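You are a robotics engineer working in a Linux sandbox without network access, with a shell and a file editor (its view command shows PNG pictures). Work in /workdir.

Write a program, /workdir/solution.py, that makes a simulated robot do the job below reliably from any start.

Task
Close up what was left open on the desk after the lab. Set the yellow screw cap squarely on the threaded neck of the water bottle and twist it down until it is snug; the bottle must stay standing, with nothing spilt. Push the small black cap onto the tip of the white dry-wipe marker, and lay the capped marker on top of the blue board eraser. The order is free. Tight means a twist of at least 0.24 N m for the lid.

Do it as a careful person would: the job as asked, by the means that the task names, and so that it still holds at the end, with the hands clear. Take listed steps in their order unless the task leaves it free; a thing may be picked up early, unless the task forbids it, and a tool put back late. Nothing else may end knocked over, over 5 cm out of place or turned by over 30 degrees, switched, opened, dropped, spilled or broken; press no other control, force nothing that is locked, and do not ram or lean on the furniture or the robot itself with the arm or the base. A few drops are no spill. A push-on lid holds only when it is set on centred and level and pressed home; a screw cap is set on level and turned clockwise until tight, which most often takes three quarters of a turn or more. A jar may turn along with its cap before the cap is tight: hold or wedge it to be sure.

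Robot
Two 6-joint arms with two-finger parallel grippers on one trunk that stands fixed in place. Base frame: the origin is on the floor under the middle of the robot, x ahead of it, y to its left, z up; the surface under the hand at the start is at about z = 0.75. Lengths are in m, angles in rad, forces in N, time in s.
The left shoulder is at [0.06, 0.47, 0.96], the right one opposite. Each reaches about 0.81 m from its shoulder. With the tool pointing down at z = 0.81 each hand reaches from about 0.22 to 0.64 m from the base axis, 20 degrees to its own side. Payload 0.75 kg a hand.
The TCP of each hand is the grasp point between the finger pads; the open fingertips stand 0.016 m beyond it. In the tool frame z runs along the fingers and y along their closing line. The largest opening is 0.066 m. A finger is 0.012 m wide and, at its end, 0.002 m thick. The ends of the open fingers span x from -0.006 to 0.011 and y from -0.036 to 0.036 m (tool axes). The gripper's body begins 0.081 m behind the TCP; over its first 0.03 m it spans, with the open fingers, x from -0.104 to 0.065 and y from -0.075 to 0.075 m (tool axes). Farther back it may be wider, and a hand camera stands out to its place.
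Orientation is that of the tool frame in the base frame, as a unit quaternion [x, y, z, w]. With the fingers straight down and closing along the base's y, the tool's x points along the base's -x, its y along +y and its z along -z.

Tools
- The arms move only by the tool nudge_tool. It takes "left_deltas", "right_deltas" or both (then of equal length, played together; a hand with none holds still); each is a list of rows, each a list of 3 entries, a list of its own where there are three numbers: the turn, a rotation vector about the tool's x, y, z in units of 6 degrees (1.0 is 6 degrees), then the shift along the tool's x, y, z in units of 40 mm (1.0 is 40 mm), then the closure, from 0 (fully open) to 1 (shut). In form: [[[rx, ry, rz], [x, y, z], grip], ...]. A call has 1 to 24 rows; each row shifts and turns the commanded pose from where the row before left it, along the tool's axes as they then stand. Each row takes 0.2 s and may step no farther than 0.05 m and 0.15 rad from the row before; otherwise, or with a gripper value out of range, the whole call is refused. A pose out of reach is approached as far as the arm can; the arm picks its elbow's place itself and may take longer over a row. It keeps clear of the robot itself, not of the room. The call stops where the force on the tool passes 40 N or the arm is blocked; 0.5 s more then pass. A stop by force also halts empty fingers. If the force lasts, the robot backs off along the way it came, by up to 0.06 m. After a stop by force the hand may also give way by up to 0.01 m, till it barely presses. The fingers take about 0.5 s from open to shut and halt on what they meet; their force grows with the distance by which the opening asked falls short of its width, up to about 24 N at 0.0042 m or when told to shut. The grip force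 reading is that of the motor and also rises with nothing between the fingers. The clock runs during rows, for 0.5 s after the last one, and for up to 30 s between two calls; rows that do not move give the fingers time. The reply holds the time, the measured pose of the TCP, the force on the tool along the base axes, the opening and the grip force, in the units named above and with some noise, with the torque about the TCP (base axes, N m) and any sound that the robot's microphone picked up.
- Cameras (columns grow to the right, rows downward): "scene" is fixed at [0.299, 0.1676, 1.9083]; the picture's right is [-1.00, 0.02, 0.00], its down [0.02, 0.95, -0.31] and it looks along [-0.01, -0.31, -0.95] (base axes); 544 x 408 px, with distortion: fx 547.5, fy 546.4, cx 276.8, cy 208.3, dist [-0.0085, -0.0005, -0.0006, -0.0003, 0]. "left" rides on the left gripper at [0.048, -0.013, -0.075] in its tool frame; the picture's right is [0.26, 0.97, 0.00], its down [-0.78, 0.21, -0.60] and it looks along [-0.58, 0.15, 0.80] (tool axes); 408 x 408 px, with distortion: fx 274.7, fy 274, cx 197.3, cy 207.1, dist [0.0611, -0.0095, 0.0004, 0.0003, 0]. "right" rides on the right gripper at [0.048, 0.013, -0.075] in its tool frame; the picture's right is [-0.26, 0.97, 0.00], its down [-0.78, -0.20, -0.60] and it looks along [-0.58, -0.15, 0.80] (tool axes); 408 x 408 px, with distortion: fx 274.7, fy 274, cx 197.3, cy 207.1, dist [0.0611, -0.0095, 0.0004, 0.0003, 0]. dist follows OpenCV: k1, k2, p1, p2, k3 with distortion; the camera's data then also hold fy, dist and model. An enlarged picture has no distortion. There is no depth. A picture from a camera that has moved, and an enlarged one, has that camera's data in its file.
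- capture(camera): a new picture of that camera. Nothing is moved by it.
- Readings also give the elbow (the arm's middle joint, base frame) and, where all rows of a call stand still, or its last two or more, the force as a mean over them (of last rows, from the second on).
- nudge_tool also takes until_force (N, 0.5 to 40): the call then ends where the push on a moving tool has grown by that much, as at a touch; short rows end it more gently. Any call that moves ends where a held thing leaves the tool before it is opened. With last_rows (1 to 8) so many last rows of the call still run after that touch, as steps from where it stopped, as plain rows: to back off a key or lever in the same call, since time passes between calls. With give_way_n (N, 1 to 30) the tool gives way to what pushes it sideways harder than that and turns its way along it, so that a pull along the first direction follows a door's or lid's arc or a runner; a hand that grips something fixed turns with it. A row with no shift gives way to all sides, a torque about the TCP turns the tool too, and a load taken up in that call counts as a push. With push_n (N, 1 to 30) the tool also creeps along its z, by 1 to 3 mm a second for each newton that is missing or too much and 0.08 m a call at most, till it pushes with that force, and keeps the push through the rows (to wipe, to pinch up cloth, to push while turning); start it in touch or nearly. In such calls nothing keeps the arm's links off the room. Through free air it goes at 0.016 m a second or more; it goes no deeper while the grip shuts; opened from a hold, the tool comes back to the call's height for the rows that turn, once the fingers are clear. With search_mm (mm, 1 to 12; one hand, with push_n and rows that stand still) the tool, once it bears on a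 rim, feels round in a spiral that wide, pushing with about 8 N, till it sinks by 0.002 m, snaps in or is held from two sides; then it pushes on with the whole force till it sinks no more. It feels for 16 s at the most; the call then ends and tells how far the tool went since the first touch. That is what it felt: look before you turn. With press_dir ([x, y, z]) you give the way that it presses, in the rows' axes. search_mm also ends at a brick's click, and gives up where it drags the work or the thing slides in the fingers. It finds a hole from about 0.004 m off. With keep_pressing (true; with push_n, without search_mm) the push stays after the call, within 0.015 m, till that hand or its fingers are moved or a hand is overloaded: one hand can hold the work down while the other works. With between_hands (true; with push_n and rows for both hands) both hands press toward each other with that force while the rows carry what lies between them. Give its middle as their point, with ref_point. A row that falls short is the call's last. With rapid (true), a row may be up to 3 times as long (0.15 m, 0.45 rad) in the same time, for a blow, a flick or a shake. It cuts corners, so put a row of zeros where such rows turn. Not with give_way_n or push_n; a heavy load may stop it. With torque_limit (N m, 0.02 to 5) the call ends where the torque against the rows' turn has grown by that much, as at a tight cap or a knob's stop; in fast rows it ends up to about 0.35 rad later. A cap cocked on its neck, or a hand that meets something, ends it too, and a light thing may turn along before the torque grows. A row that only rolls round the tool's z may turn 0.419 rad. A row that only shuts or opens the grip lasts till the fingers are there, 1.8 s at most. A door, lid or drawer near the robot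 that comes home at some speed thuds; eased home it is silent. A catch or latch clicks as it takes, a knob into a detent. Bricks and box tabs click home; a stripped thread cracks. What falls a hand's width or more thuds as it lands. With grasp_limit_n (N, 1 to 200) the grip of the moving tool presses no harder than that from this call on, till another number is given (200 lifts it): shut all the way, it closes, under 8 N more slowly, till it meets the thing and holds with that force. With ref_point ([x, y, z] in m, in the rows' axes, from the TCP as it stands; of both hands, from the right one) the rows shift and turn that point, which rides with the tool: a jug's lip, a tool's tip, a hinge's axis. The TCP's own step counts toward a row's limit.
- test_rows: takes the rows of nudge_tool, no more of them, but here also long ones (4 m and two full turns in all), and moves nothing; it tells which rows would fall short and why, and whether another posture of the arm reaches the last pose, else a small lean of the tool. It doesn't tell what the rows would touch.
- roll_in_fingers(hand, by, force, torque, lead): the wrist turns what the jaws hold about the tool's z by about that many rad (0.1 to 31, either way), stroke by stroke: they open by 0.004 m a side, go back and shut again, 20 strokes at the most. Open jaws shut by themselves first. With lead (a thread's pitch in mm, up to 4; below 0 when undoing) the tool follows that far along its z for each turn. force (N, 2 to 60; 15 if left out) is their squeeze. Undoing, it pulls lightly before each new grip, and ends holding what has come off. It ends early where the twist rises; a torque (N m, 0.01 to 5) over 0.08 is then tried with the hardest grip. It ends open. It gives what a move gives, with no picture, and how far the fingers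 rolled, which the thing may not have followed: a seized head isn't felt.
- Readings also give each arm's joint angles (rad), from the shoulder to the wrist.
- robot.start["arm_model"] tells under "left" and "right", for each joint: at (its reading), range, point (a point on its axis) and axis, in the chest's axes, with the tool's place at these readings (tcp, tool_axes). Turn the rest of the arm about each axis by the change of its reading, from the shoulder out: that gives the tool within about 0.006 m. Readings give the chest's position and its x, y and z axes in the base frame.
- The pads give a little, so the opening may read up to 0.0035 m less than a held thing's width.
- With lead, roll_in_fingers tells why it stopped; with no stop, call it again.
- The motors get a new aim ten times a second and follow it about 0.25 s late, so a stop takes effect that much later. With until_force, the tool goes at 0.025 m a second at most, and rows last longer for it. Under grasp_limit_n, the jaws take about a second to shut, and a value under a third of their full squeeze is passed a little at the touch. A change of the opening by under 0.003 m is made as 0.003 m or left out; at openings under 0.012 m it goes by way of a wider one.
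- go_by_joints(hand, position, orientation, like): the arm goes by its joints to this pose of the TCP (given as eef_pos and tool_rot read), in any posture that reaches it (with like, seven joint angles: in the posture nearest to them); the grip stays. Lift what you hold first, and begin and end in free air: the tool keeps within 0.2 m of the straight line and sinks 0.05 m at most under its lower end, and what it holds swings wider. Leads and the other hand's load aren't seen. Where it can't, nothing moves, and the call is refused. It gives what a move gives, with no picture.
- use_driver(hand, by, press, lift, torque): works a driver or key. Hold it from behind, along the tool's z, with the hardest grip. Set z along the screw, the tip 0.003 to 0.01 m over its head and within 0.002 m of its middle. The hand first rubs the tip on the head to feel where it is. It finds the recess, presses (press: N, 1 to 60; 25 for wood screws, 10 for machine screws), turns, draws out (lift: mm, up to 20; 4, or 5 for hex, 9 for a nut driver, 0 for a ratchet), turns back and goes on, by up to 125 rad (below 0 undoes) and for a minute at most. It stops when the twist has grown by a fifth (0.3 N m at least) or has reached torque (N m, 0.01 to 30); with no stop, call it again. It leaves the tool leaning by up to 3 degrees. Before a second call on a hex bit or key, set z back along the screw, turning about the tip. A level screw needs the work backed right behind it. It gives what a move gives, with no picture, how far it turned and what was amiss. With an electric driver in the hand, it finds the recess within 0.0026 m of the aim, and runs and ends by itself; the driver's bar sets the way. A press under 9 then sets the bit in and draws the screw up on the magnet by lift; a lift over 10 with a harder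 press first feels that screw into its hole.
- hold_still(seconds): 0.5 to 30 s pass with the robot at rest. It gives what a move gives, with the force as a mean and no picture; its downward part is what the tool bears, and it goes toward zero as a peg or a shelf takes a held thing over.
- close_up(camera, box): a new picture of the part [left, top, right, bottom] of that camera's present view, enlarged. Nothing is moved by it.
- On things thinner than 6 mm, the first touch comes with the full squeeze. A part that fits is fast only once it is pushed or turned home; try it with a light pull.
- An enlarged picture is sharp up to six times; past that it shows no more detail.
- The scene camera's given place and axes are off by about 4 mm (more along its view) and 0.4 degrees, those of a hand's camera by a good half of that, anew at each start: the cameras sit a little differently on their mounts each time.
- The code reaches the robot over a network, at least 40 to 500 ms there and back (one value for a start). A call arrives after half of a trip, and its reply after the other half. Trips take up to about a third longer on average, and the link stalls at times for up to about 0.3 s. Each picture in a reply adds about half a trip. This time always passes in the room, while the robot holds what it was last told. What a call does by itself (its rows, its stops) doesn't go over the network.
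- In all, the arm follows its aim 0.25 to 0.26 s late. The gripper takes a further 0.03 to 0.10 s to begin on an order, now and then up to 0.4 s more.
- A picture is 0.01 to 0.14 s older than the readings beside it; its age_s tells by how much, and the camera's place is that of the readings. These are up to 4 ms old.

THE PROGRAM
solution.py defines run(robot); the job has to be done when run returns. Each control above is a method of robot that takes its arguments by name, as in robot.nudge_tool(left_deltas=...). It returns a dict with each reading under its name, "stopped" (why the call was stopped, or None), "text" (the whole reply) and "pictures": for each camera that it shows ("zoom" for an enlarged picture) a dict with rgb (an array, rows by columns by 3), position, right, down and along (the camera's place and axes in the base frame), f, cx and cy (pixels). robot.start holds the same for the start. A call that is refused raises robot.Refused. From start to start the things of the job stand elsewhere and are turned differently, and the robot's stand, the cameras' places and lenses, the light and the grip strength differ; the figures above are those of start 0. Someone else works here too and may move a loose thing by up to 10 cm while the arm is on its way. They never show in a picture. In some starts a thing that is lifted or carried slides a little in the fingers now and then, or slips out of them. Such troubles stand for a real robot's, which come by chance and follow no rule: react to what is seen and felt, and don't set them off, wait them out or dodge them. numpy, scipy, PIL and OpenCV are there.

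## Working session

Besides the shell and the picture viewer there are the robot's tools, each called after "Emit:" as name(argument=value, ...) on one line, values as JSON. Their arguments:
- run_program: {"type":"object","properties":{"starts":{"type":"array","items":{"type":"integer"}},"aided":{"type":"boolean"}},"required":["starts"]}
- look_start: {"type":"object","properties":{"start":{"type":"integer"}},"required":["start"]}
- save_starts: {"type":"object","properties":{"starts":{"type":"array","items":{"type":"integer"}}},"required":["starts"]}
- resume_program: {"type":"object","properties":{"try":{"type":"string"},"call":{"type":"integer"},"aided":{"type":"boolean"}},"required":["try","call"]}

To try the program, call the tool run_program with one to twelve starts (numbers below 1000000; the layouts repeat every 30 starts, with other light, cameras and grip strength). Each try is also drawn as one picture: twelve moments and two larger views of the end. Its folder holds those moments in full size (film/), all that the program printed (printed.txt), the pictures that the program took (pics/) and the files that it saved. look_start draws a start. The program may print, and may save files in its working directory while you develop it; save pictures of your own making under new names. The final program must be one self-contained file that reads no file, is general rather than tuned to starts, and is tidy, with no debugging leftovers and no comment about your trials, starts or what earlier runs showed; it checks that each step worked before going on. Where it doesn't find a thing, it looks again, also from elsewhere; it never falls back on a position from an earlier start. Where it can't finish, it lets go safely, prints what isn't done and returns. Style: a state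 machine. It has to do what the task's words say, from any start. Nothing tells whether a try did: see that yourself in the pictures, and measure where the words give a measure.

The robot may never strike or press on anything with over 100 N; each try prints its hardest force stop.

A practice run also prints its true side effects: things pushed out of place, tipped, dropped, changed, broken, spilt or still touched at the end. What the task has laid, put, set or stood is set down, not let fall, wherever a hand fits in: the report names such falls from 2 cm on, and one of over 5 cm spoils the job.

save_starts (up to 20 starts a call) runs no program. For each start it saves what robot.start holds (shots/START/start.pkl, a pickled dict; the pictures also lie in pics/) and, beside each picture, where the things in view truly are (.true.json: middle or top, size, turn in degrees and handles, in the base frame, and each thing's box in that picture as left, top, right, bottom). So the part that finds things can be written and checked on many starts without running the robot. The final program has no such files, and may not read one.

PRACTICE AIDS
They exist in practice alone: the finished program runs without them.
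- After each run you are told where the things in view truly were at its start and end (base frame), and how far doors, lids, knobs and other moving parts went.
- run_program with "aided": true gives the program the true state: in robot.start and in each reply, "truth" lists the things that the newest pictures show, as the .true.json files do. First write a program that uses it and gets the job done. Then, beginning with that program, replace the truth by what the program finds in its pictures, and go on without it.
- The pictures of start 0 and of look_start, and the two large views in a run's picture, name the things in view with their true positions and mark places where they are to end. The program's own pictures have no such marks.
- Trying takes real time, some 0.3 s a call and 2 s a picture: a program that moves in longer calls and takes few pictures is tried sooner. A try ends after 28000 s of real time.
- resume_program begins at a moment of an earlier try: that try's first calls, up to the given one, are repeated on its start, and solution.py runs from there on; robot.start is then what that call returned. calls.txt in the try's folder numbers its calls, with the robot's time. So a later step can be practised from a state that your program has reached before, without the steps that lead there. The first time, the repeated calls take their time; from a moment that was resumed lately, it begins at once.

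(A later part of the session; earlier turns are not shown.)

```bash
cd /workdir; cat src/f_job.py
```

```text
# -------------------------------------------------------------------- skills

RIGHT_ASIDE = Pose([0.3, -0.6, 1.2], pointing(-30 * DEG))
LEFT_ASIDE = Pose([0.2, 0.3, 1.15], pointing(0))
LOOKOUTS = [[Pose(p, pointing(yaw * DEG, lean * DEG)) for *p, yaw, lean in poses] for poses in (
    [(0.27, -0.33, 1.12, 20, -15), (0.42, -0.34, 1.09, 120, -15), (0.38, -0.22, 1.08, 45, -8),
     (0.25, -0.18, 1.12, -40, -15)],
    [(0.24, -0.38, 1.17, 60, -10), (0.33, -0.4, 1.15, 0, -10), (0.43, -0.2, 1.06, -30, -10),
     (0.33, -0.14, 1.08, -90, -15)])]
BOTTLE_WEIGHT = 4.0
MOST_ALARMS = 2
ANY_SLIDE = np.r_[MM, 0.7 * MM, MM, 0.01, 0.06, 0.01, 4 * MM]
SLIDE_ACROSS = np.r_[3 * MM, 3 * MM, [1e-5] * 5]
SLIDE_DOWN = np.r_[0.3 * MM, 0.3 * MM, [1e-5] * 4, 20 * MM]


def centred(held):
    """The hold after the closing fingers have drawn the thing into their middle."""
    axis, spot = unit(held.axis * [1, 0, 1]), held.local(PADS)[2]
    return Pose((held.p + spot * held.axis) * [1, 0, 1] - spot * axis, frame(axis, held.R[:, 1]))


def fit_in_hand(view, shape, tool, held, spread):
    """Fits a thing that may have shifted between the pads, turned about them, and slid downward."""
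    def pose_of(x):
        return raised(tool @ Pose(PADS + x[:3], turn(x[3:6])) @ Pose(held.p - PADS, held.R), -x[6])

    return fit_outline([view], shape.parts, pose_of, spread, 6 * MM)


class Hands:
    """Looking at things, taking them and setting them down."""

    def __init__(self, robot):
        self.robot, self.desk, self.scene = robot, DeskMap(), View(robot.start["pictures"]["scene"])
        self.right, self.left = Arm(robot, "right", self.desk), Arm(robot, "left", self.desk)
        self.bottle = Thing("bottle", BOTTLE, is_yellow, 0.06)
        self.eraser = Thing("eraser", ERASER, is_blue, 0.2)
        self.lid = Thing("screw cap", LID, is_yellow, 0.25)
        self.marker = Thing("marker", MARKER, is_white, 0.3)
        self.cap = Thing("marker cap", CAP, is_black, 0.45)
        self.room = Room([self.bottle, self.eraser, self.lid, self.marker, self.cap])
        self.views, self.watchful = [], False
        self.carried = self.held = self.first_held = self.grip_width = self.taken_from = None

    def scene_box(self, points):
        pixels = self.scene.project(np.array(points))
        return np.maximum(pixels.min(0), 0), np.minimum(pixels.max(0), self.scene.size)

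    def scene_view(self, *window):
        return View(self.robot.close_up(camera="scene", box=[int(v) for v in window])["pictures"]["zoom"])

    def map_desk(self):
        """Takes the desk's grain from enlarged pictures of the scene camera."""
        low, high = self.scene_box([[x, y, DESK_Z] for x, y in (
            (0.17, -0.17), (0.51, 0.15), (0.78, -0.12), (0.5, -0.45), (0.17, -0.5))])
        size = np.array(self.scene.size)
        tile = size / 3
        lefts, tops = (np.clip(np.linspace(a, b - t, int(np.ceil((b - a) / (t - 8)))), 0, s - t)
                       for a, b, t, s in zip(low, high, tile, size))
        for left in lefts:
            for top in tops:
                self.desk.add(self.scene_view(left, top, left + tile[0], top + tile[1]))

    def watch_desk(self, view=None):
        """Checks in a view, by default one of the scene camera, that nobody has moved a thing."""
        if not self.watchful:
            return
        things = self.room.placed()
        if view is None:
            around = [thing.middle + 0.12 * heading(a) for thing in things for a in np.arange(4) * np.pi / 2]
            view = self.scene_view(*np.ravel(self.scene_box(around)))
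        if self.carried:
            view.hide(self.right.pose.place(self.load()), 3)
        for thing in things:
            if thing.alarms < MOST_ALARMS and thing.is_gone(without(view, set(things) - {thing})):
                before, thing.alarms = thing.pose, thing.alarms + 1
                thing.find([view])
                thing.pose = thing.pose or before
                raise Setback(f"the {thing.name} has been moved")

    def look_around(self):
        """Finds all things from above, from further places if one is missing."""
        self.views = []
        for lookouts in LOOKOUTS:
            for lookout in lookouts:
                self.travel(self.right, lookout)
                self.right.grip(FULL_OPENING)
                self.views.append(self.right.look())
            self.find_things()
            if not self.missing():
                break
        views = [without(view, self.room.placed()) for view in self.views]
        self.room.find_platform(views)
        self.room.map_bare_desk(views)

    def find_things(self):
        bottle, marker, views = self.bottle, self.marker, self.views
        bottle.find(views, CLOSED_BOTTLE)
        if bottle.pose is None or coverage(views, is_yellow, bottle.pose.place(turned((6, 216)))) < 0.6:
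            bottle.find(views, BOTTLE)
        views = [without(view, [] if bottle.pose is None else [bottle]) for view in views]
        self.eraser.find(views)
        marker.find(views, MARKER, CAPPED_MARKER)
        if marker.pose is not None:
            marker.shape = CAPPED_MARKER if darkness(views, marker.pose, 0.107) > 0.65 else MARKER
        for loose, is_off in ((self.lid, bottle.shape is BOTTLE), (self.cap, marker.shape is MARKER)):
            if is_off:
                loose.find(views)
            else:
                loose.pose = None

    def missing(self):
        put_on = {self.lid: self.bottle.shape is CLOSED_BOTTLE, self.cap: self.marker.shape is CAPPED_MARKER}
        return [thing for thing in self.room.things if thing.pose is None and not put_on.get(thing)]

    def load(self):
        """Points on what the right hand carries, in its tool frame."""
        return self.held.place(self.carried.shape.points) if self.carried else None

    def way(self, arm, goal, level=False):
        other, load = (self.left, self.load()) if arm is self.right else (self.right, None)
        self.room.mind(other, other.pose)
        legs = self.room.route(arm, arm.pose, goal, arm.opening, load, level=level)
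        if legs is None:
            raise Setback(f"no clear way for the {arm.side} arm")
        return legs

    def travel(self, arm, goal):
        for leg in self.way(arm, goal):
            arm.follow([arm.joints(pose) for pose in leg])
        self.watch_desk()

    def carry_low(self, goal):
        """Carries the bottle just clear of the desk, in short steps, watching whether it slides down."""
        arm, height = self.right, DESK_Z + lift_for(BOTTLE)
        stops = [arm.pose] + [pose for leg in self.way(arm, goal, level=True) for pose in leg]
        steps = [first.toward(second, share) for first, second in zip(stops, stops[1:]) for share in (0.5, 1)]
        for step in steps:
            arm.follow([arm.joints(raised(step, height - (step @ self.held).p[2]))])
            self.watch_bottle()
            arm.weight = np.clip(arm.weight + 0.2 * (height - (arm.pose @ self.held).p[2]) / MM, 0.1, 10)

    def watch_bottle(self):
        if not self.sight_in_hand() or self.held.p[2] > self.first_held.p[2] + 4 * MM:
            raise Setback("the bottle slides in the fingers")

    def close_view(self, shape, pose, margin):
        points = pose.place(np.vstack([part.body for part in shape.parts]))
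        middle = (points.min(0) + points.max(0)) / 2
        return self.right.look(middle, 2 * (np.linalg.norm(points - middle, axis=1).max() + margin))

    def sight(self, thing, support=None, search=8 * MM):
        """Measures where a thing stands, close to where it is thought to be; gives the picture."""
        self.watch_desk(self.right.look())
        view = self.unblocked(self.close_view(thing.shape, thing.pose, search + 4 * MM), thing, support)
        fit = fit_resting([view], thing.shape, thing.pose, search)
        lacks_band = (thing is self.marker and not thing.upright and shows_band(view, fit.pose)
                      and band_contrast([view], fit.pose) < 0.25)
        if not fit.holds(0.18, 0.33) or lacks_band:
            raise Setback(f"the {thing.name} is not where it was")
        thing.pose = fit.pose
        return view

    def unblocked(self, view, thing, support):
        """The right camera's view, with the load and the things marked that stand in front of this one."""
        view = self.room.unblocked(view, thing, support)
        if self.carried:
            view.hide((view.pose @ self.right.camera.inverse()).place(self.load()), int(1 + view.K[0, 0] / 120))
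        return view

    def go_to_see(self, thing, stops, support=None):
        """Goes to that tool pose of those given which shows a thing best and nearest; tells whether any shows it."""
        arm, options = self.right, []
        for stop in stops:
            if self.room.clearance(arm, stop, arm.opening, self.load()) > 8 * MM:
                view = self.unblocked(arm.preview(stop), thing, support)
                share, distance = thing.share_in(view), np.linalg.norm(thing.middle - view.pose.p)
                if share > 0.35:
                    options.append((min(share, 0.8) - 2 * distance - 0.08 * effort(arm, arm.pose, stop), stop))
        if options:
            self.travel(arm, max(options, key=lambda option: option[0])[1])
        return bool(options)

    def examine(self, thing, support=None):
        """Goes to a place above a thing and looks how it stands; of a cap, also where its mouth and clip are."""
        top = flat(thing.middle) + thing.pose.place(thing.shape.points)[:, 2].max() * UP
        is_cap = thing.shape in (CAP, LID)
        stops = [Pose(top + height * UP - back * heading(yaw), pointing(yaw))
                 for height, back in ((0.07, 0.04), (0.15, 0.04), (0.25, 0.04), (0.07, 0.07), (0.12, 0.11))
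                 for yaw in np.arange(0, 2 * np.pi, np.pi / 6)]
        if is_cap:
            stops = [stop for stop in stops
                     if abs(end_on(thing.shape, thing.pose, stop.place(self.right.camera.p))) > 0.48]
        self.go_to_see(thing, stops, support)
        view = self.sight(thing, support)
        if is_cap:
            thing.pose = by_mouth(view, thing.shape, thing.pose)
        if thing is self.cap and thing.upright:
            thing.pose = by_clip(view, thing.pose)

    def still_holds(self):
        return abs(self.right.opening - self.grip_width) < 4 * MM

    def check_hold(self):
        if not self.still_holds():
            raise Setback(f"the {self.carried.name} has slipped out of the fingers")

    def sight_in_hand(self, spread=None):
        """Measures how the carried thing sits in the fingers; tells whether it could be made out."""
        self.check_hold()
        if spread is None:
            spread = SLIDE_DOWN if self.carried is self.bottle else ANY_SLIDE
        shape, tool = self.carried.shape, self.right.pose
        view = self.close_view(shape, tool @ self.held, 10 * MM)
        for slide in (0, 5 * MM, 10 * MM, 15 * MM):
            guess = tool.inverse() @ (tool @ self.held).moved(-slide * UP)
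            fit = fit_in_hand(view, shape, tool, guess, spread)
            if fit.holds(0.25, 0.7 if slide else 0.5):
                self.held = tool.inverse() @ fit.pose
                return True
        return False

    def close_on(self, arm, thing, grasp, limit=200):
        """Brings the open fingers the last way around a thing and shuts them."""
        tool = tool_for(thing.pose, grasp.held, grasp.tool.R[:, 1])
        arm.move(backed(tool, 4 * MM), 0.01)
        arm.settle(tool, 0.7 * MM)
        arm.grip(0, limit)
        if not -6 * MM < arm.opening - width_in(thing.shape, grasp.held) < 4 * MM:
            raise Setback(f"the fingers did not close on the {thing.name} as expected")

    def seize(self, thing, grasp, support=None):
        """Takes hold of a thing with the right hand, looking at it on the way."""
        arm, opening = self.right, opening_for(thing.shape, grasp.held)
        for distance in (0.1, BACK_OFF):
            stop = backed(tool_for(thing.pose, grasp.held, grasp.tool.R[:, 1]), distance)
            if distance == BACK_OFF or self.room.clearance(arm, stop, opening) > 4 * MM:
                arm.grip(opening)
                self.travel(arm, stop)
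                self.sight(thing, support)
        self.close_on(arm, thing, grasp)
        self.carried, self.held, self.grip_width = thing, centred(arm.pose.inverse() @ thing.pose), arm.opening
        self.taken_from, thing.pose = thing.pose, None

    def take(self, thing, grasp, support=None):
        arm = self.right
        self.seize(thing, grasp, support)
        if thing is self.bottle:
            self.sight_in_hand(SLIDE_ACROSS)
            arm.weight = BOTTLE_WEIGHT
        self.first_held = self.held
        arm.move(raised(arm.pose, lift_for(thing.shape)), 0.01)
        self.sight_in_hand()

    def let_go(self):
        """Opens the fingers and draws them back."""
        arm, shape = self.right, self.carried.shape
        self.carried, arm.weight = None, 0.0
        arm.grip(opening_for(shape, self.held))
        arm.move(backed(arm.pose), 0.01)

    def put(self, goal, closing, support=None):
        """Carries the thing to a goal pose, on the desk or on a support, and sets it down there."""
        arm, thing, lift = self.right, self.carried, lift_for(self.carried.shape)
        if support is not None:
            on_support, over = support.pose.inverse() @ goal, tool_for(goal, self.held, closing)
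            aside = np.linspace(-0.1, 0.1, 5)
            if self.go_to_see(support, [over.moved([x, y, z]) for x in aside for y in aside for z in (lift, 0.1)]):
                self.sight(support)
            goal = support.pose @ on_support
        self.travel(arm, raised(tool_for(goal, self.held, closing), lift))
        self.watch_desk(arm.look())
        self.sight_in_hand()
        tool = tool_for(goal, self.held, closing)
        if self.room.clearance(arm, tool, arm.opening, None, support, arm.joints(tool)) < -4 * MM:
            raise Setback(f"the {thing.name} has slid too far in the fingers")
        arm.hover(tool, 4 * MM, 0.8 * MM, self.held.p if goal.axis[2] > 0.9 else PADS)
        for _ in range(3):
            if arm.pose.p[2] > tool.p[2] - MM:
                arm.dip(arm.pose.p[2] - tool.p[2] + 2 * MM)
        self.check_hold()
        thing.pose = Pose(goal.p + flat((arm.pose @ self.held).p - goal.p), goal.R)
        self.let_go()

    def put_back(self):
        """Sets the carried thing down where it was taken, or at the nearest place where the hand can."""
        arm, thing, origin = self.right, self.carried, self.taken_from
        if thing is self.bottle:
            return self.put(standing((arm.pose @ self.held).p), arm.pose.R[:, 1])
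        goals = [origin]
        for spot in self.room.spots(thing, thing.shape.length / 2 + 0.02, 0, arm.pose.p)[:40:2]:
            goals += ([lying(thing.shape, spot, a) for a in np.arange(0, 2 * np.pi, np.pi / 4)]
                      if thing is self.marker else [Pose(origin.p + flat(spot - origin.p), origin.R)])
        for goal in goals:
            tools = [tool for tool in tools_for(goal, self.held)
                     if self.room.ease(arm, thing, self.held, tool) is not None]
            if tools:
                return self.put(goal, min(tools, key=lambda tool: effort(arm, arm.pose, tool)).R[:, 1])
        self.put(origin, arm.pose.R[:, 1])

    def height_over(self, base):
        return (self.right.pose @ self.held).p[2] - base.pose.p[2]

    def mate(self, base, closing, top, rim):
        """Lowers the carried cap over its base, again and again until it sinks past the rim."""
        arm = self.right

        def tool_at(height, aside=0.0):
            return tool_for(base.pose.moved(UP * height + aside), self.held, closing)

        def sinks_past(height, within, aside=0.0):
            arm.hover(tool_at(height - MM, aside), 5 * MM, within, self.held.p)
            for least in (1.0, 2.5):
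                arm.dip(self.height_over(base) - height + 5.5 * MM)
                self.check_hold()
                if not height - 2.5 * MM < self.height_over(base) < height - least * MM:
                    break
            return self.height_over(base) < height - 2.5 * MM

        self.travel(arm, tool_at(top + 0.03))
        self.sight(base)
        for attempt in range(4):
            arm.move(tool_at(top + 0.012), 0.006)
            if not self.sight_in_hand():
                raise Setback(f"the {self.carried.name} sits badly in the fingers")
            self.sight(base, search=4 * MM)
            if top > rim and not sinks_past(top, 0.8 * MM):
                continue
            for index in range(5):
                aside = heading(2.4 * index + attempt) * (index > 1) * (0.7 + 0.3 * attempt) * MM
                if sinks_past(rim, 0.45 * MM, aside):
                    return
        raise Setback(f"the {self.carried.name} did not go onto the {base.name}")
```

```bash
cd /workdir; cat src/g_states.py
```

```text
# ------------------------------------------------------------- state machine

LID_HOLD, CAP_HOLD, NECK_HOLD = top_hold(3 * MM), top_hold(12 * MM), top_hold(0.187)
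TURNING_HOLD = top_hold(LID_SEAT + 3 * MM)
PRESS_HOLD, PRESS_OPENING = top_hold(CAPPED_MARKER.length), 8 * MM
STEADY_HOLD = hold(98 * DEG, 0.152, 2 * MM)
LEVEL_ANGLES = (90, 75, 105, 65, 115, 57, 123, -90, -75, -105, -65, -115, -57, -123)
SideHolds = namedtuple("SideHolds", "level raising lowering")
MARKER_HOLDS = SideHolds(side_holds(MARKER, LEVEL_ANGLES, (0.062, 0.04)),
                         side_holds(MARKER, (-135, -130, -125), (0.046,)),
                         side_holds(MARKER, (125, 130, 135), (0.058,)))
SIDE_HOLDS = {MARKER: MARKER_HOLDS, CAPPED_MARKER: MARKER_HOLDS} | {
    shape: SideHolds(side_holds(shape, LEVEL_ANGLES, (shape.length / 2,)),
                     side_holds(shape, (-135, -130, -140), (height,)),
                     side_holds(shape, (-45, -50, -40), (shape.length - height,)))
    for shape, height in ((CAP, 0.02), (LID, 0.0095))}
CLIP_OVERHANG = 0.015
BETWEEN_HANDS = np.array([0.38, -0.14])
WRIST_UNWOUND, WRIST_WOUND = -2.7, 2.8
SNUG, TIGHT = 0.3, 0.48
MOST_SETBACKS, MOST_DEAD_ENDS, MOST_STEPS = 16, 2, 200


def first_possible(options):
    for state, planner in options:
        plan = planner()
        if plan:
            return state, plan
    return None


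class Job(Hands):
    """Each state does one step and gives the next state; `decide` picks it from what is known."""

    def __init__(self, robot):
        super().__init__(robot)
        self.plan = self.home = None
        self.capped = self.tight = self.inspected = False
        self.turned, self.setbacks, self.dead_ends = 0.0, 0, 0

    def step(self, state):
        try:
            return state()
        except (Setback, self.robot.Refused) as trouble:
            print(f"{state.__name__}: {trouble}")
            self.setbacks, self.watchful = self.setbacks + 1, False
            for arm in (self.right, self.left):
                if isinstance(trouble, self.robot.Refused):
                    arm.reset_command()
            if state == self.finish:
                return None
            return self.recover if self.setbacks <= MOST_SETBACKS and self.dead_ends <= MOST_DEAD_ENDS else self.finish

    # What is done, and what can be done next

    def marker_is_laid(self):
        if not self.capped or self.marker.pose is None or self.eraser.pose is None or self.marker.upright:
            return False
        x, y, z = np.abs(self.eraser.pose.local(self.marker.middle))
        return x < 0.035 and y < 0.015 and z > ERASER.length

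    def bottle_is_home(self):
        return self.bottle.pose is not None and np.linalg.norm(self.bottle.pose.p - self.home.p) < 0.04

    def left_to_do(self):
        parts = {"the marker's cap is not pressed home": self.capped,
                 "the marker does not lie on the eraser": self.marker_is_laid(),
                 "the bottle's cap is not tight": self.tight,
                 "the bottle is not back in its place": self.home is None or self.bottle_is_home()}
        return [text for text, done in parts.items() if not done]

    def within_reach(self, spots):
        return [spot for spot in spots if 0.3 < np.linalg.norm(flat(spot - self.right.shoulder)) < 0.53]

    def cap_grasps(self):
        clip = self.cap.pose.R[:, 1]
        return self.room.grasps(self.right, self.cap, [CAP_HOLD], allowed=lambda tool: abs(tool.R[:, 1] @ clip) < 0.55)

    def closing_over(self, base, held, heights, roll=0.0):
        """The best closing line for holding a cap over its base, the wrist rolled about so far; or None."""
        arm, options = self.right, []
        for tool in tools_for(base.pose.moved(UP * heights[0]), held):
            with self.room.supposing(base, None):
                spare = min(self.room.clearance(arm, raised(tool, h - heights[0]), 0.048) for h in heights)
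            if spare >= 0:
                options.append((min(spare, 0.015) - 0.01 * abs(joints_for(arm.shoulder, tool)[5] - roll), tool))
        return max(options, key=lambda option: option[0])[1].R[:, 1] if options else None

    def closing_over_marker(self):
        return self.closing_over(self.marker, CAP_HOLD, (CAP_SEAT, NIB_TOP + 0.03))

    def closing_over_bottle(self):
        return self.closing_over(self.bottle, LID_HOLD, (LID_SEAT, NECK_TOP + 0.03), WRIST_UNWOUND)

    def cap_is_free(self):
        return self.cap.pose is None or bool(self.cap_grasps())

    def lid_is_free(self):
        return self.lid.pose is None or bool(self.room.grasps(self.right, self.lid, [LID_HOLD]))

    def lid_can_be_freed(self):
        with self.room.supposing(self.bottle, None):
            return self.lid_is_free() or not self.lid.upright

    def can_be_capped(self):
        return self.closing_over_marker() is not None and self.cap_is_free()

    def plan_standing(self, thing, then):
        grasps = self.room.grasps(self.right, thing, SIDE_HOLDS[thing.shape].raising) if thing.lies else []
        spots = self.within_reach(self.room.spots(thing, 0.05, 0.12, thing.middle)) if grasps else []
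        return self.room.transfer(self.right, thing, grasps, [standing(spot) for spot in spots[:60:2]], then=then)

    def laying_grasps(self, thing):
        holds = SIDE_HOLDS[thing.shape]
        return self.room.grasps(self.right, thing, holds.level if thing.lies else holds.lowering)

    def plan_laying(self, thing, then):
        spots = self.within_reach(self.room.spots(thing, 0.07, 0.12, thing.middle))
        goals = [lying(thing.shape, spot, a) for spot in spots[:42:3] for a in np.arange(0, 2 * np.pi, np.pi / 8)]
        return self.room.transfer(self.right, thing, self.laying_grasps(thing), goals, then=then)

    def standing_step(self, thing, then):
        """Stands a thing on its foot, or first lays it where and how that can be done."""
        def stand():
            return self.plan_standing(thing, then)

        return first_possible([(self.stand_up, stand), (self.lay_down, lambda: self.plan_laying(thing, stand))])

    def places_on_eraser(self):
        """Poses along the eraser's top: in its middle, or aside and rolled so that the hand leans that way.

        The cap's clip stands out over the end, for a marker that lies on its clip may roll off later.
        """
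        eraser = self.eraser.pose
        poses = [lying(CAPPED_MARKER, eraser.p + CLIP_OVERHANG * along, azimuth(along), DESK_Z + ERASER.length)
                 for along in (eraser.R[:, 0], -eraser.R[:, 0])]
        return [pose @ Pose([side * aside * MM, 0, 0], rot_z(-side * roll * DEG))
                for aside, roll in ((0, 0), (4, 0), (7, 0), (7, 8), (7, 15), (7, 22), (9, 26))
                for pose in poses for side in ((1, -1) if aside else (1,))]

    def eraser_is_free(self):
        for goal in self.places_on_eraser():
            if any(self.room.ease(self.right, self.marker, held, tool, self.eraser) is not None
                   for held in MARKER_HOLDS.level for tool in tools_for(goal, held)):
                with self.room.supposing(self.marker, goal):
                    if self.lid_can_be_freed():
                        return True
        return False

    def plan_onto_eraser(self):
        return self.room.transfer(self.right, self.marker, self.laying_grasps(self.marker), self.places_on_eraser(),
                                  self.eraser, self.lid_can_be_freed)

    def plan_bottle(self, spots, then=None):
        bottle = self.bottle
        return self.room.transfer(self.right, bottle, self.room.grasps(self.right, bottle, [NECK_HOLD]),
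                                  [standing(spot) for spot in spots], then=then)

    def steadying_grasp(self):
        """A hold of the left hand on the bottle that lets the right hand fetch and turn the screw cap."""
        room, found = self.room, None
        room.other_arm = None
        for grasp in room.grasps(self.left, self.bottle, [STEADY_HOLD])[:3]:
            if min(room.clearance(self.left, backed(grasp.tool, d), FULL_OPENING) for d in (0.07, 0.1)) > 0:
                room.mind(self.left, grasp.tool)
                if self.lid_is_free() and self.closing_over_bottle() is not None:
                    found = grasp
                    break
        room.mind(self.left, self.left.pose)
        return found

    def marker_step(self):
        """The next state of the marker's job with its plan, or None where there is no room for it."""
        if self.cap.pose is not None and not self.cap.upright:
            return self.standing_step(self.cap, self.cap_is_free)
        with self.room.supposing(self.marker, None):
            if not (self.eraser_is_free() if self.capped else self.cap_is_free()):
                return None
        if self.capped:
            return first_possible([(self.lay_on_eraser, self.plan_onto_eraser),
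                                   (self.lay_down, lambda: self.plan_laying(self.marker, self.plan_onto_eraser))])
        if self.marker.upright and self.can_be_capped():
            return self.press_cap if self.cap.pose is None else self.set_cap_on, None
        return self.standing_step(self.marker, self.can_be_capped)

    def bottle_step(self):
        """The next state of the bottle's job with its plan, or None."""
        if self.tight:
            spots = [self.home.p + d * heading(a) for d in (0, 0.015, 0.03) for a in np.arange(6 if d else 1)]
            return first_possible([(self.shift_bottle, lambda: self.plan_bottle(spots))])
        spots = self.room.spots(self.bottle, 0.05, 0.06, BETWEEN_HANDS)
        if self.lid.pose is not None and not self.lid.upright:
            return self.righting_lid() or self.room_making_step(self.righting_lid)
        return first_possible([(self.steady_bottle, self.steadying_grasp),
                               (self.shift_bottle, lambda: self.plan_bottle(spots[:120], self.steadying_grasp))])

    def righting_lid(self):
        return self.standing_step(self.lid, self.lid_is_free)

    def room_making_step(self, then=None):
        """Sets the bottle aside where it is in the way of another step, by default the marker's."""
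        spots = self.room.spots(self.bottle, 0.05, 0.06, self.bottle.middle)
        return first_possible([(self.shift_bottle, lambda: self.plan_bottle(spots[:200:4], then or self.marker_step))])

    # States

    def start(self):
        self.left.move(LEFT_ASIDE, 0.04)
        self.travel(self.right, RIGHT_ASIDE)
        self.map_desk()
        return self.survey

    def survey(self):
        self.watchful = False
        self.look_around()
        self.capped &= self.marker.shape is CAPPED_MARKER
        self.tight &= self.bottle.shape is CLOSED_BOTTLE
        for loose in (self.lid, self.cap):
            if loose.pose is not None:
                self.examine(loose)
        self.inspected = self.watchful = True
        return self.decide

    def decide(self):
        if not self.left_to_do():
            return self.finish if self.inspected else self.survey
        missing, planners = self.missing(), []
        if not self.marker_is_laid() and not {self.marker, self.cap, self.eraser} & set(missing):
            planners = [self.marker_step] + [self.room_making_step] * (self.bottle not in missing)
        if not {self.bottle, self.lid} & set(missing) and not (self.tight and self.bottle_is_home()):
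            planners.insert(1 if self.capped and not self.tight else len(planners), self.bottle_step)
        self.room.mind(self.left, self.left.pose)
        for planner in planners:
            self.room.patience = 1500
            step = planner()
            if step:
                self.inspected, self.dead_ends, (state, self.plan) = False, 0, step
                return state
        self.dead_ends += 1
        raise Setback(f"the {missing[0].name} was not found" if missing else "there is no room to go on")

    def carry_out(self):
        thing, grasp, goal, tool, support = self.plan
        self.take(thing, grasp)
        self.put(goal, tool.R[:, 1], support)

    def lay_down(self):
        self.carry_out()
        self.examine(self.plan.thing)
        return self.decide

    def stand_up(self):
        self.carry_out()
        self.examine(self.plan.thing)
        return self.decide

    def set_cap_on(self):
        arm, marker = self.right, self.marker
        closing, arm.heard = self.closing_over_marker(), ""
        self.take(self.cap, self.cap_grasps()[0])
        if self.grip_width > 2 * CAP.radius + 0.3 * MM:
            raise Setback("the fingers hold the marker cap by its clip")
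        self.mate(marker, closing, NIB_TOP, NOSE_TOP)
        arm.dip(self.height_over(marker) - CAP_SEAT + MM)
        arm.bear(tool_for(marker.pose, self.held, closing), 0)
        marker.shape = CAPPED_MARKER
        self.let_go()
        return self.press_cap

    def press_cap(self):
        """Presses on the cap's top with the fingertips, harder and harder until it snaps home."""
        arm, marker = self.right, self.marker
        if np.linalg.norm(flat(arm.pose.p - marker.pose.p)) > 0.015:
            self.travel(arm, backed(tool_for(marker.pose, PRESS_HOLD, self.closing_over_marker())))
        self.sight(marker)
        arm.grip(PRESS_OPENING)
        tool = tool_for(marker.pose, PRESS_HOLD, arm.pose.R[:, 1])
        arm.hover(tool, 4 * MM, 0.7 * MM)
        arm.dip(arm.pose.p[2] - tool.p[2] + MM)
        for push in range(3, 34, 3):
            arm.bear(tool, push)
            self.capped = "snap" in arm.heard
            if self.capped or arm.pose.p[2] < tool.p[2] - 6 * MM:
                break
        for share in (0.5, 0):
            arm.bear(tool, share * push)
        arm.move(raised(tool, 0.03), 0.008)
        arm.grip(FULL_OPENING)
        self.sight(marker)
        if not self.capped:
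            raise Setback("the marker cap did not snap home")
        return self.decide

    def lay_on_eraser(self):
        self.carry_out()
        self.sight(self.marker, self.eraser, 0.014)
        return self.decide

    def shift_bottle(self):
        bottle, grasp, goal, tool, _ = self.plan
        self.home = self.home or bottle.pose
        self.take(bottle, grasp)
        self.watch_bottle()
        self.carry_low(raised(tool_for(goal, self.held, tool.R[:, 1]), lift_for(BOTTLE)))
        self.put(goal, tool.R[:, 1])
        self.sight(bottle)
        return self.decide

    def steady_bottle(self):
        arm, grasp = self.left, self.plan
        self.examine(self.bottle)
        self.home = self.home or self.bottle.pose
        for distance, height in ((0.1, 0.08), (0.1, 0), (BACK_OFF, 0)):
            tool = tool_for(self.bottle.pose, grasp.held, grasp.tool.R[:, 1])
            self.travel(arm, raised(backed(tool, distance), height))
            arm.look()
        if not arm.sightings:
            raise Setback("the left hand's camera did not find the desk")
        self.sight(self.bottle)
        self.close_on(arm, self.bottle, grasp)
        self.sight(self.bottle)
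        self.room.mind(arm, arm.pose)
        return self.set_lid_on if self.bottle.shape is BOTTLE else self.grip_lid

    def set_lid_on(self):
        closing, grasps = self.closing_over_bottle(), self.room.grasps(self.right, self.lid, [LID_HOLD])
        if closing is None or not grasps:
            raise Setback("there is no room to set the screw cap on")
        self.take(self.lid, grasps[0])
        self.mate(self.bottle, closing, NECK_TOP, NECK_TOP)
        self.bottle.shape, self.turned, self.carried = CLOSED_BOTTLE, 0.0, None
        return self.screw_lid

    def grip_lid(self):
        """Takes the screw cap on the bottle anew, with the wrist turned back."""
        arm, bottle, closing = self.right, self.bottle, self.closing_over_bottle()
        if closing is None:
            raise Setback("there is no room to turn the screw cap")
        grasp = Grasp(TURNING_HOLD, tool_for(bottle.pose, TURNING_HOLD, closing), 0)
        arm.grip(opening_for(LID, LID_HOLD))
        self.travel(arm, backed(grasp.tool))
        self.sight(bottle)
        self.close_on(arm, bottle, grasp)
        self.held, self.grip_width = centred(arm.pose.inverse() @ bottle.pose.moved(UP * LID_SEAT)), arm.opening
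        return self.screw_lid

    def turn_lid(self, angle, push=0):
        """Turns the screw cap clockwise about the bottle's axis."""
        arm = self.right
        closing = rot_z(-angle - arm.command[5] + arm.q[5]) @ arm.pose.R[:, 1]
        arm.bear(tool_for(self.bottle.pose.moved(UP * LID_SEAT), self.held, closing), push)
        self.turned += angle
        if not self.still_holds():
            raise Setback("the fingers have lost the screw cap")

    def screw_lid(self):
        """Turns in wide steps while the cap runs down and in small ones as the twist rises."""
        arm, last, twist, snug_since = self.right, 0.0, 0.0, None
        while twist < TIGHT and (snug_since is None or self.turned < snug_since + 60 * DEG):
            if arm.q[5] > WRIST_WOUND:
                self.release_lid()
                return self.grip_lid
            if self.turned > 720 * DEG:
                return self.lift_lid_off
            self.turn_lid(2.5 * DEG if twist > 0.15 or last > 0.2 else 10 * DEG, 3 if self.turned < 50 * DEG else 0)
            last, twist = arm.twist, (last + arm.twist) / 2
            snug_since = (snug_since or self.turned) if twist > SNUG else None
        if self.turned < 120 * DEG and self.height_over(self.bottle) > LID_SEAT + 2.5 * MM:
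            return self.lift_lid_off
        self.tight = True
        arm.relax()
        self.release_bottle()
        self.release_lid()
        self.sight(self.bottle)
        self.park_left()
        return self.decide

    def lift_lid_off(self):
        """Turns a screw cap back that jams or does not take the thread, and lifts it for a new try."""
        arm = self.right
        while self.turned > 0 and arm.q[5] > WRIST_UNWOUND:
            self.turn_lid(-10 * DEG)
        self.bottle.shape, self.carried = BOTTLE, self.lid
        arm.move(raised(arm.pose, 0.025), 0.005)
        raise Setback("the screw cap did not run down its thread")

    def release_lid(self):
        self.right.relax()
        self.right.grip(opening_for(LID, LID_HOLD))
        self.right.move(backed(self.right.pose), 0.01)

    def release_bottle(self):
        arm = self.left
        if arm.closure > 0:
            arm.relax()
            arm.grip(FULL_OPENING)
            arm.move(raised(arm.pose, 8 * MM), 0.004)
            arm.move(backed(arm.pose, 0.06), 0.01)

    def park_left(self):
        if np.linalg.norm(self.left.pose.p - LEFT_ASIDE.p) > 0.05:
            self.travel(self.left, LEFT_ASIDE)

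    def clear_hands(self):
        """Sets down what the right hand still holds, and lets go with both hands."""
        arm = self.right
        if self.carried and self.still_holds():
            self.put_back()
        elif arm.closure == 1:
            self.carried, arm.weight = None, 0.0
            arm.relax()
            arm.grip(min(arm.opening + 0.016, FULL_OPENING))
            arm.move(backed(arm.pose, 0.03), 0.01)
        self.release_bottle()
        self.park_left()

    def recover(self):
        self.clear_hands()
        return self.survey if self.desk.wood.any() else self.start

    def finish(self):
        self.watchful = False
        for text in self.left_to_do():
            print("Not done:", text)
        self.clear_hands()
        self.travel(self.right, LOOKOUTS[0][0])
        return None


def run(robot):
    job = Job(robot)
    state = job.start
    for _ in range(MOST_STEPS):
        state = job.step(state)
        if state is None:
            return
    job.step(job.finish)
```

```bash
cd /workdir; cat src/e_plan.py; cat dev/h.py; cat dev/devsol.sh dev/final.sh dev/build.sh
```

```text
# ------------------------------------------------------------------ planning

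PADS = np.array([3.5, 0.0, 11.0]) * MM
BACK_OFF = 0.04
PLATFORM_TOP = 0.834


def hold(angle, spot, depth):
    """A thing's pose in the tool frame: its axis at `angle` from the fingers', the pads `spot` along it."""
    axes = rot_y(angle)
    return Pose([PADS[0], 0, depth] - spot * axes[:, 2], axes)


def top_hold(tips):
    """A hold from straight above, with the fingertips so high over the thing's foot."""
    return hold(np.pi, tips, FINGERTIP)


def side_holds(shape, degrees, spots):
    """Holds across a round thing that keep the fingertips off the desk while it lies."""
    reach = min(shape.radius, 9.5 * MM) - 2 * MM
    return [hold(a, spot, FINGERTIP - (reach - 5 * MM * abs(np.cos(a))) / abs(np.sin(a)))
            for a in np.array(degrees) * DEG for spot in spots]


def width_in(shape, held):
    """How wide the thing is between the pads."""
    return 2 * np.interp(held.local(PADS)[2], shape.heights, shape.radii)


def opening_for(shape, held):
    return min(width_in(shape, held) + 0.016, FULL_OPENING)


def is_bottle(shape):
    return shape in (BOTTLE, CLOSED_BOTTLE)


def lift_for(shape):
    return 0.009 if is_bottle(shape) else 0.045


def tool_for(pose, held, closing):
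    """The tool pose that has a round thing at `pose`, with the fingers closing about along `closing`."""
    return Pose(pose.p, frame(pose.axis, closing)) @ Pose(held.p, frame(held.axis, [0, 1, 0])).inverse()


def tools_for(pose, held):
    if abs(pose.axis[2]) > 0.9:
        lines = [heading(a) for a in np.arange(0, 2 * np.pi, np.pi / 12)]
    else:
        lines = [pose.R[:, 0], -pose.R[:, 0]]
    return [tool for tool in (tool_for(pose, held, line) for line in lines) if tool.axis[2] < -0.1]


def backed(tool, distance=BACK_OFF):
    return tool.moved(-distance * tool.axis)


def raised(tool, distance):
    return tool.moved(distance * UP)


Grasp = namedtuple("Grasp", "held tool ease")
Transfer = namedtuple("Transfer", "thing grasp goal tool support")


class Room:
    """What stands where, and which poses and ways of the arms keep clear of it."""

    def __init__(self, things):
        self.things = things
        self.bare, self.platform_edge = None, 0.19
        self.other_arm = None
        self.patience, self.last_detour = 0, []
        self.random = np.random.default_rng(0)

    @contextmanager
    def supposing(self, thing, pose):
        actual, thing.pose = thing.pose, pose
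        try:
            yield
        finally:
            thing.pose = actual

    def mind(self, arm, tool):
        """Takes the arm that does not move, at this tool pose, as an obstacle."""
        points = arm.bulk(joints_for(arm.shoulder, tool), tool, FULL_OPENING)[0]
        skin = points[-10:, None] + 0.04 * np.vstack([np.eye(3), -np.eye(3)])
        self.other_arm = cKDTree(np.vstack([points, skin.reshape(-1, 3)]))

    def placed(self):
        return [thing for thing in self.things if thing.pose is not None]

    def unblocked(self, view, thing, support=None):
        """The view, with the other things marked that stand in front of this one."""
        def distance(other):
            return np.linalg.norm(other.middle - view.pose.p)

        return without(view, [other for other in self.placed()
                              if other is not support and distance(other) < distance(thing)])

    def find_platform(self, views):
        """Measures where the edge of the robot's own platform lies on the desk map."""
        rim = Outline(box(30, 130, 0, 0), grey_edge, 0.06,
                      lambda points, eye: (points[:, 0] > 0.0299) & (np.abs(points[:, 1]) < 0.129))
        fit = fit_outline(views, [rim], lambda x: Pose([0.147 + x[0], -0.34, PLATFORM_TOP]), [0.05], 0.02)
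        if fit.holds(0.1, 0.6):
            self.platform_edge = fit.pose.p[0] + 0.034

    def map_bare_desk(self, views):
        """Notes for each place how far the bare desk top reaches around it; the job's things don't count."""
        bare = Grid.votes(views, lambda rgb, wood: is_wood(rgb), DESK_Z) > 0.4
        for thing in self.placed():
            bare |= (thing.gap(Grid.points(DESK_Z + 5 * MM)) < 0.012).reshape(bare.shape)
        bare = shrink(grow(bare, 7), 7)
        self.bare = cv2.distanceTransform(bare.astype(np.uint8), cv2.DIST_L2, 5) * Grid.CELL

    def spots(self, thing, needed, ample, near):
        """Places on the desk with `needed` room around them; roomy ones (up to `ample`) and near ones first."""
        points = Grid.points(DESK_Z + 5 * MM).reshape(*Grid.SIZE[::-1], 3)[::8, ::8].reshape(-1, 3)
        with self.supposing(thing, None):
            room = np.minimum(Grid.read(self.bare, points), self.gap(points, arms=False))
        merit = np.minimum(room, ample) - 0.1 * np.linalg.norm(near[:2] - points[:, :2], axis=1)
        return [points[k] for k in np.argsort(-merit) if room[k] >= needed]

    def gap(self, points, support=None, arms=True):
        """The distance of points from the things, the robot's platform, and the rim of the working space."""
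        x, y, z = points.T
        gaps = [corner_gap(x - self.platform_edge, z - PLATFORM_TOP), corner_gap(y + 0.495, z - 0.94),
                np.minimum(0.67 - x - y, 1.14 - x + y) / np.sqrt(2)]
        gaps += [thing.gap(points) for thing in self.placed() if thing is not support]
        if arms and self.other_arm is not None:
            gaps.append(self.other_arm.query(points, distance_upper_bound=0.09)[0] - 0.012)
        return np.min(gaps, 0)

    @staticmethod
    def posture(arm, tool):
        """Joint angles for a tool pose if the arm takes it with ease, else None."""
        q = joints_for(arm.shoulder, tool)
        if q is None or np.any(q < JOINT_LOW + 0.14) or np.any(q > JOINT_HIGH - 0.14):
            return None
        return q if q[2] > 0.86 and q[4] > 0.26 and abs(q[3]) < 2.45 else None

    def clearance(self, arm, tool, opening, load=None, support=None, q=None):
        """How much more room than needed the arm and its load (points in the tool frame) have."""
        q = self.posture(arm, tool) if q is None else q
        if q is None:
            return -1.0
        points, beside, above = arm.bulk(q, tool, opening)
        low = points[:, 2] - DESK_Z if support is None else np.minimum(points[:, 2] - DESK_Z, support.gap(points))
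        spare, headroom = np.min(self.gap(points, support) - beside), np.min(low - above)
        if load is not None:
            carried = tool.place(load)
            spare = min(spare, np.min(self.gap(carried, support)) - 5 * MM)
            headroom = min(headroom, carried[:, 2].min() - DESK_Z + 3 * MM)
            if Grid.read(self.bare, carried.mean(0))[0] <= 0:
                headroom = min(headroom, -2 * MM)
        return spare if headroom >= 0 else min(spare, headroom)

    def ease(self, arm, thing, held, tool, support=None):
        """How well the hand can take the thing, or leave it, at this tool pose; None if it cannot."""
        q, opening = self.posture(arm, tool), opening_for(thing.shape, held)
        if q is None:
            return None
        with self.supposing(thing, tool @ held):
            if any(self.clearance(arm, backed(tool, d), opening, None, support) < 0 for d in (0, 0.02, BACK_OFF)):
                return None
        with self.supposing(thing, None):
            spare = min(self.clearance(arm, raised(tool, d), opening, held.place(thing.shape.points), support)
                        for d in (0, lift_for(thing.shape)))
        if spare < 0:
            return None
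        return min(spare, 0.02) / 0.02 + min(q[4], 0.7) + min(q[2], 1.1) - 0.1 * abs(q[3]) - 0.03 * abs(q[5])

    def grasps(self, arm, thing, holds, support=None, allowed=None):
        """The ways to take a thing while the hand's camera looks down on it, the easiest first."""
        found = []
        for rank, held in enumerate(holds):
            for tool in tools_for(thing.pose, held):
                if (tool @ arm.camera).axis[2] < -0.3 and (allowed is None or allowed(tool)):
                    ease = self.ease(arm, thing, held, tool, support)
                    if ease is not None:
                        found.append(Grasp(held, tool, ease - 0.03 * rank))
        return sorted(found, key=lambda grasp: -grasp.ease)

    def transfer(self, arm, thing, grasps, goals, support=None, then=None):
        """A way to move the thing to the first of the goals from which `then` is possible; or None."""
        lift = lift_for(thing.shape)
        for goal in goals if grasps else []:
            self.patience -= 1
            if self.patience < 0:
                break
            options = []
            for grasp, tool in self.pairings(thing, grasps, goal):
                ease = self.ease(arm, thing, grasp.held, tool, support)
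                if ease is not None:
                    options.append((grasp.ease + ease - 0.1 * effort(arm, grasp.tool, tool), grasp, tool))
            with self.supposing(thing, goal):
                if not options or (then is not None and not then()):
                    continue
            for _, grasp, tool in sorted(options, key=lambda option: -option[0])[:3]:
                with self.supposing(thing, None):
                    if self.route(arm, raised(grasp.tool, lift), raised(tool, lift), width_in(thing.shape, grasp.held),
                                  grasp.held.place(thing.shape.points), 120, is_bottle(thing.shape)):
                        return Transfer(thing, grasp, goal, tool, support)
        return None

    @staticmethod
    def pairings(thing, grasps, goal):
        """Grasps, each with a tool pose that has the thing at the goal. The bottle is never turned."""
        if is_bottle(thing.shape):
            return [(grasp, grasp.tool.moved(goal.p - thing.pose.p)) for grasp in grasps[:6]]
        return [(grasp, tool) for grasp in grasps[:14] for tool in tools_for(goal, grasp.held)]

    def is_clear(self, arm, legs, start, goal, opening, load, margin):
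        """Whether a way is clear; the margin is reached only at some distance from its ends."""
        poses = [pose for leg in legs for pose in leg]
        slack = min(0.0, self.clearance(arm, start, opening, load, q=joints_for(arm.shoulder, start)))
        for index in self.random.permutation(len(poses)):
            pose = poses[index]
            q = joints_for(arm.shoulder, pose)
            if q is None or q[2] < 0.78 or q[4] < 0.2 or np.any(q < JOINT_LOW + 0.1) or np.any(q > JOINT_HIGH - 0.1):
                return False
            gone, left = (np.linalg.norm(pose.gap_to(end) * [1, 1, 1, 0.1, 0.1, 0.1]) for end in (start, goal))
            if self.clearance(arm, pose, opening, load, q=q) < min(margin, 0.2 * left, 0.2 * gone + slack) - 1e-4:
                return False
        return True

    def detours(self, arm, start, goal, tries, level):
        """Lists of waypoints, from plain and low ones to wide and, unless `level`, high ones.

        Level ways are narrow and hard to find, so the last one found is tried again, there and back.
        """
        direct = leg_between(arm, start, goal)
        top = max(start.p[2], goal.p[2])
        yield []
        for attempt in range(tries if direct else 0):
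            wide, high = 0.02 + 0.002 * (attempt % 55), 0 if level else 0.003 * max(0, min(attempt - 40, 100))
            if level and self.last_detour and attempt % 200 < 2:
                points = [raised(pose, top - pose.p[2]) for pose in self.last_detour[::-1 if attempt % 2 else 1]]
            elif attempt % 4 == 0 and top + high > min(start.p[2], goal.p[2]) + 0.02:
                points = [raised(end, top + high - end.p[2]) for end in (start, goal)]
                points = [pose.moved(flat(arm.shoulder - pose.p) * self.random.uniform(0, wide)) for pose in points]
            else:
                picks = sorted(self.random.integers(len(direct), size=1 + attempt % 2))
                points = [direct[k].moved(flat(self.random.normal(0, wide, 3)) + UP * self.random.uniform(
                    0, top + high - direct[k].p[2] + 1e-6), UP * self.random.normal(0, 6 * wide)) for k in picks]
            yield points

    def route(self, arm, start, goal, opening, load=None, tries=800, level=False):
        """A clear way between two tool poses as a list of legs, or None."""
        for attempt, points in enumerate(self.detours(arm, start, goal, tries, level)):
            stops = [start, *points, goal]
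            legs = [leg_between(arm, first, second) for first, second in zip(stops, stops[1:])]
            if all(legs) and self.is_clear(arm, legs, start, goal, opening, load, 8 * MM if attempt < 200 else 2 * MM):
                self.last_detour = points if level else self.last_detour
                return legs
        return None


def effort(arm, first, second):
    return np.abs(joints_for(arm.shoulder, first) - joints_for(arm.shoulder, second)).sum()


def leg_between(arm, first, second):
    """Tool poses on a straight line, turned as they are when the joints go evenly."""
    q0, q1 = joints_for(arm.shoulder, first), joints_for(arm.shoulder, second)
    if q0 is None or q1 is None:
        return []
    count = int(max(np.linalg.norm(second.p - first.p) / 0.025, np.linalg.norm(q1 - q0) / 0.13)) + 1
    return [Pose(first.p + t * (second.p - first.p), chain(arm.shoulder, q0 + t * (q1 - q0))[0].R)
            for t in np.arange(1, count + 1) / count]


import sys; sys.path.insert(0,'/workdir/dev')
import contextlib, traceback, time, pickle, os, glob
import core
from core import *
import ov
np.set_printoptions(precision=2,suppress=True,linewidth=220)
def angle_between(a, b): return float(np.arctan2(np.linalg.norm(np.cross(a, b)), np.dot(a, b)))
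SHAPES={n:v for n,v in vars(core).items() if isinstance(v,Shape)}
class Rec:
    def __init__(s,robot,start=None,base=0):
        s.r=robot; s.start=start or robot.start; s.log=[('start',{},s.start)]; s.Refused=robot.Refused; s.base=base; s.T={}; s.time=0; s.last=s.start
    def __getattr__(s,n):
        f=getattr(s.r,n)
        def g(**k):
            r=f(**k); s.log.append((n,k,r)); s.time=r.get('time',s.time)
            if 'right_force' in r: s.last=r
            if 'truth' in r and r.get('pictures'): s.T={**s.T,**{t['name']:dict(t,call=s.n) for t in r['truth']}}
            x=extra(r) if n not in('close_up','capture') else []
            if x or r.get('stopped'): print('      !',s.n,r.get('stopped'),x)
            return r
        return g
    @property
    def n(s): return s.base+len(s.log)-1
    def save(s): pickle.dump(s.log,open('log.pkl','wb'))
def extra(r):
    return [l for l in r['text'].split('\n') if not l.startswith(('left_','right_','chest','time','left joints','right joints','stops so far'))]
class P(pickle.Pickler):
    def persistent_id(s,o):
        if isinstance(o,Rec): return 'robot'
        if isinstance(o,DeskMap): return 'desk'
        if isinstance(o,Shape): return next(n for n,v in SHAPES.items() if v is o)
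def load(path,robot):
    desk=pickle.load(open(os.path.dirname(path)+'/desk.pkl','rb'))
    class U(pickle.Unpickler):
        def persistent_load(s,i): return robot if i=='robot' else desk if i=='desk' else SHAPES[i]
    return U(open(path,'rb')).load()
def snapshot(job,state):
    r=job.robot
    if not os.path.exists('desk.pkl') and job.desk.wood.any(): pickle.dump(job.desk,open('desk.pkl','wb'))
    P(open(f'snap_{r.n}.pkl','wb')).dump((vars(job),state.__name__,r.start))
FITS=[]; CASES=[]
def light(v):
    w=copy.copy(v); w.hidden=np.packbits(v.hidden); return w
def heavy(w):
    v=copy.copy(w); v.hidden=np.unpackbits(w.hidden)[:w.size[0]*w.size[1]].reshape(w.size[::-1])>0; return v
def cases(run):
    C=pickle.load(open(sorted(glob.glob(f'/workdir/runs/{run}*/cases.pkl'),key=len)[0],'rb'))
    for c in C: c['views']=[heavy(v) for v in c['views']]
    return C
def watch(robot):
    f0=core.fit_outline
    def fit(views,parts,pose_of,spread,search):
        f=f0(views,parts,pose_of,spread,search)
        if len(views)==1:
            FITS.append(ov.overlay(views[0],parts,f.pose,240,text=f'{robot.n} {f.in_sight:.2f} {f.agreed:.2f}'))
            fr=sys._getframe(1).f_locals
            if 'shape' in fr and len(CASES)<400: CASES.append(dict(call=robot.n,kind=sys._getframe(1).f_code.co_name,shape=next(n for n,v in SHAPES.items() if v is fr['shape']),views=[light(v) for v in views],guess=pose_of(np.zeros(len(spread))),search=search,fit=f,tool=fr.get('tool'),truth=dict(robot.T)))
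            g=pose_of(np.zeros(len(spread))).gap_to(f.pose)
            print('      fit',robot.n,sys._getframe(1).f_code.co_name,g[:3]*1e3,g[3:]/DEG,'%.2f %.2f'%(f.in_sight,f.agreed))
        return f
    core.fit_outline=fit
    def wrapm(cls,name,after):
        f=getattr(cls,name)
        def g(s,*a,**k):
            n=robot.n; r=f(s,*a,**k); after(s,r,n,*a,**k); return r
        setattr(cls,name,g)
    def aft_settle(s,r,n,goal,*a,**k): show(s,goal,f'      settle {r} in {robot.n-n}')
    wrapm(Arm,'settle',aft_settle)
    wrapm(Arm,'hover',lambda s,r,n,goal,*a,**k: show(s,goal,f'      hover {r} in {robot.n-n}'))
    def aft_take(s,r,n,q,camera,cov):
        if not r: print('      rejected sighting')
    wrapm(Arm,'take_in',aft_take)
    b0=Thing.bareness
    def bareness(s,view):
        b=b0(s,view)
        if b>(0.1 if s.shape is ERASER else 0.7): print('      bare',robot.n,s.name,'%.2f'%b,'scene' if view.pose.p[2]>1.4 else 'hand')
        return b
    Thing.bareness=bareness
    l0=Arm.look
    def look(s,around=None,width=None):
        b=s.pose; n=len(s.sightings); v=l0(s,around,width); v.located=len(s.sightings)!=n
        if around is None: g=b.gap_to(s.pose); print('      look',robot.n,s.side,v.located,g[:3]*1e3,g[3:]/DEG)
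        return v
    Arm.look=look
    wrapm(Arm,'grip',lambda s,r,n,o,*a,**k: o==0 and print('      grip',robot.n,s.opening,robot.last[s.side+'_finger_force']))
def desc(arm,t):
    q=joints_for(arm.shoulder,t); return 'p%s lean%.0f az%.0f q%s'%(t.p.round(3).tolist(),angle_between(t.axis,-UP)/DEG,azimuth(t.axis)/DEG,q[2:].round(1))
def show(A,goal=None,tag=''):
    r=A.robot.last; s=A.side
    e='' if goal is None else f"err {goal.gap_to(A.pose)[:3]*1e3} {goal.gap_to(A.pose)[3:]/DEG}"
    print(tag,A.robot.n,e,'F',r[s+'_force'],'T',r[s+'_wrist_torque'],'w',r[s+'_width'])
NAMES={'marker':'dry-wipe marker','marker cap':'marker cap','screw cap':'lid','bottle':'water bottle','eraser':'board eraser'}
def tr(robot,*names,cam=None):
    if cam: robot.capture(camera=cam)
    for n in names or NAMES:
        t=robot.T.get(NAMES[n])
        if t: print('      truth',n,t['centre'],'yaw',t['yaw'],'tilt',t['tilt'],t['foot_top_z'],'' if t['call']==robot.n else 'OLD')
def harness(cls=Job,resume=None,state=None,until=None,steps=45):
    def run(robot):
        robot=Rec(robot); t0=time.time()
        with open('out.txt','w',buffering=1) as f, contextlib.redirect_stdout(f):
            try:
                watch(robot)
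                if resume:
                    d,name,robot.start=load('/workdir/runs/%s/snap_%d.pkl'%resume,robot); robot.base=resume[1]
                    job=cls.__new__(cls); vars(job).update(d); st=getattr(job,state or name)
                else: job=cls(robot); st=job.start
                for i in range(steps):
                    if st is None: break
                    if st.__name__!='decide': print('==',st.__name__,'call',robot.n,'t',robot.time,'real %.0f'%(time.time()-t0)); snapshot(job,st)
                    if st.__name__==until: break
                    st=job.step(st)
                print('== end call',robot.n,'t',robot.time,'real %.0f'%(time.time()-t0))
            except Exception: traceback.print_exc(file=f)
            finally:
                robot.save(); pickle.dump(CASES,open('cases.pkl','wb'))
                for k in range(0,len(FITS),35): ov.sheet(FITS[k:k+35],7,f'fits{k//35}.png')
    return run
def short(P): return '%s tilt %.1f az %.0f'%(P.p*1e3,angle_between(P.axis,UP)/DEG,azimuth(P.axis)/DEG)
class Verbose(Job):
    def carry_out(self):
        print('  ',self.plan.thing.name,'pick',desc(self.right,self.plan.grasp.tool),'| put',desc(self.right,self.plan.tool))
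        super().carry_out()
    def let_go(self):
        t=self.carried; super().let_go(); tr(self.robot,t.name,cam='right' if self.robot.T else None); t.pose and print('      believed',t.middle*1e3)
    def sight_in_hand(self,*a):
        b=self.held; r=super().sight_in_hand(*a); m=UP*self.carried.shape.length/2
        print('      in hand',r,'moved',(self.held.place(m)-b.place(m))*1e3,turn_of(self.held.R@b.R.T)/DEG,'middle',short(self.right.pose@self.held@Pose(m))); tr(self.robot,self.carried.name)
        return r
    def look_around(self):
        super().look_around()
        CASES.append(dict(call=self.robot.n,kind='survey',shape=None,views=[light(v) for v in self.views],truth=dict(self.robot.T),found={t.name:t.pose for t in self.room.things}))
        print('      platform',self.room.platform_edge)
        for t in self.room.things: print('      found',t.name,None if t.pose is None else short(t.pose@Pose(UP*t.shape.length/2)))
#!/bin/bash
bash /workdir/dev/build.sh; printf "import sys; sys.path.insert(0,'/workdir/dev')\nfrom h import *\nrun=harness(Verbose,steps=90)\n" > /workdir/solution.py
#!/bin/bash
bash /workdir/dev/build.sh; (cat /workdir/src/header.txt; echo; cat /workdir/dev/core.py) > /workdir/solution.py
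#!/bin/bash
cat /workdir/src/[a-z]_*.py > /workdir/dev/core.py
```

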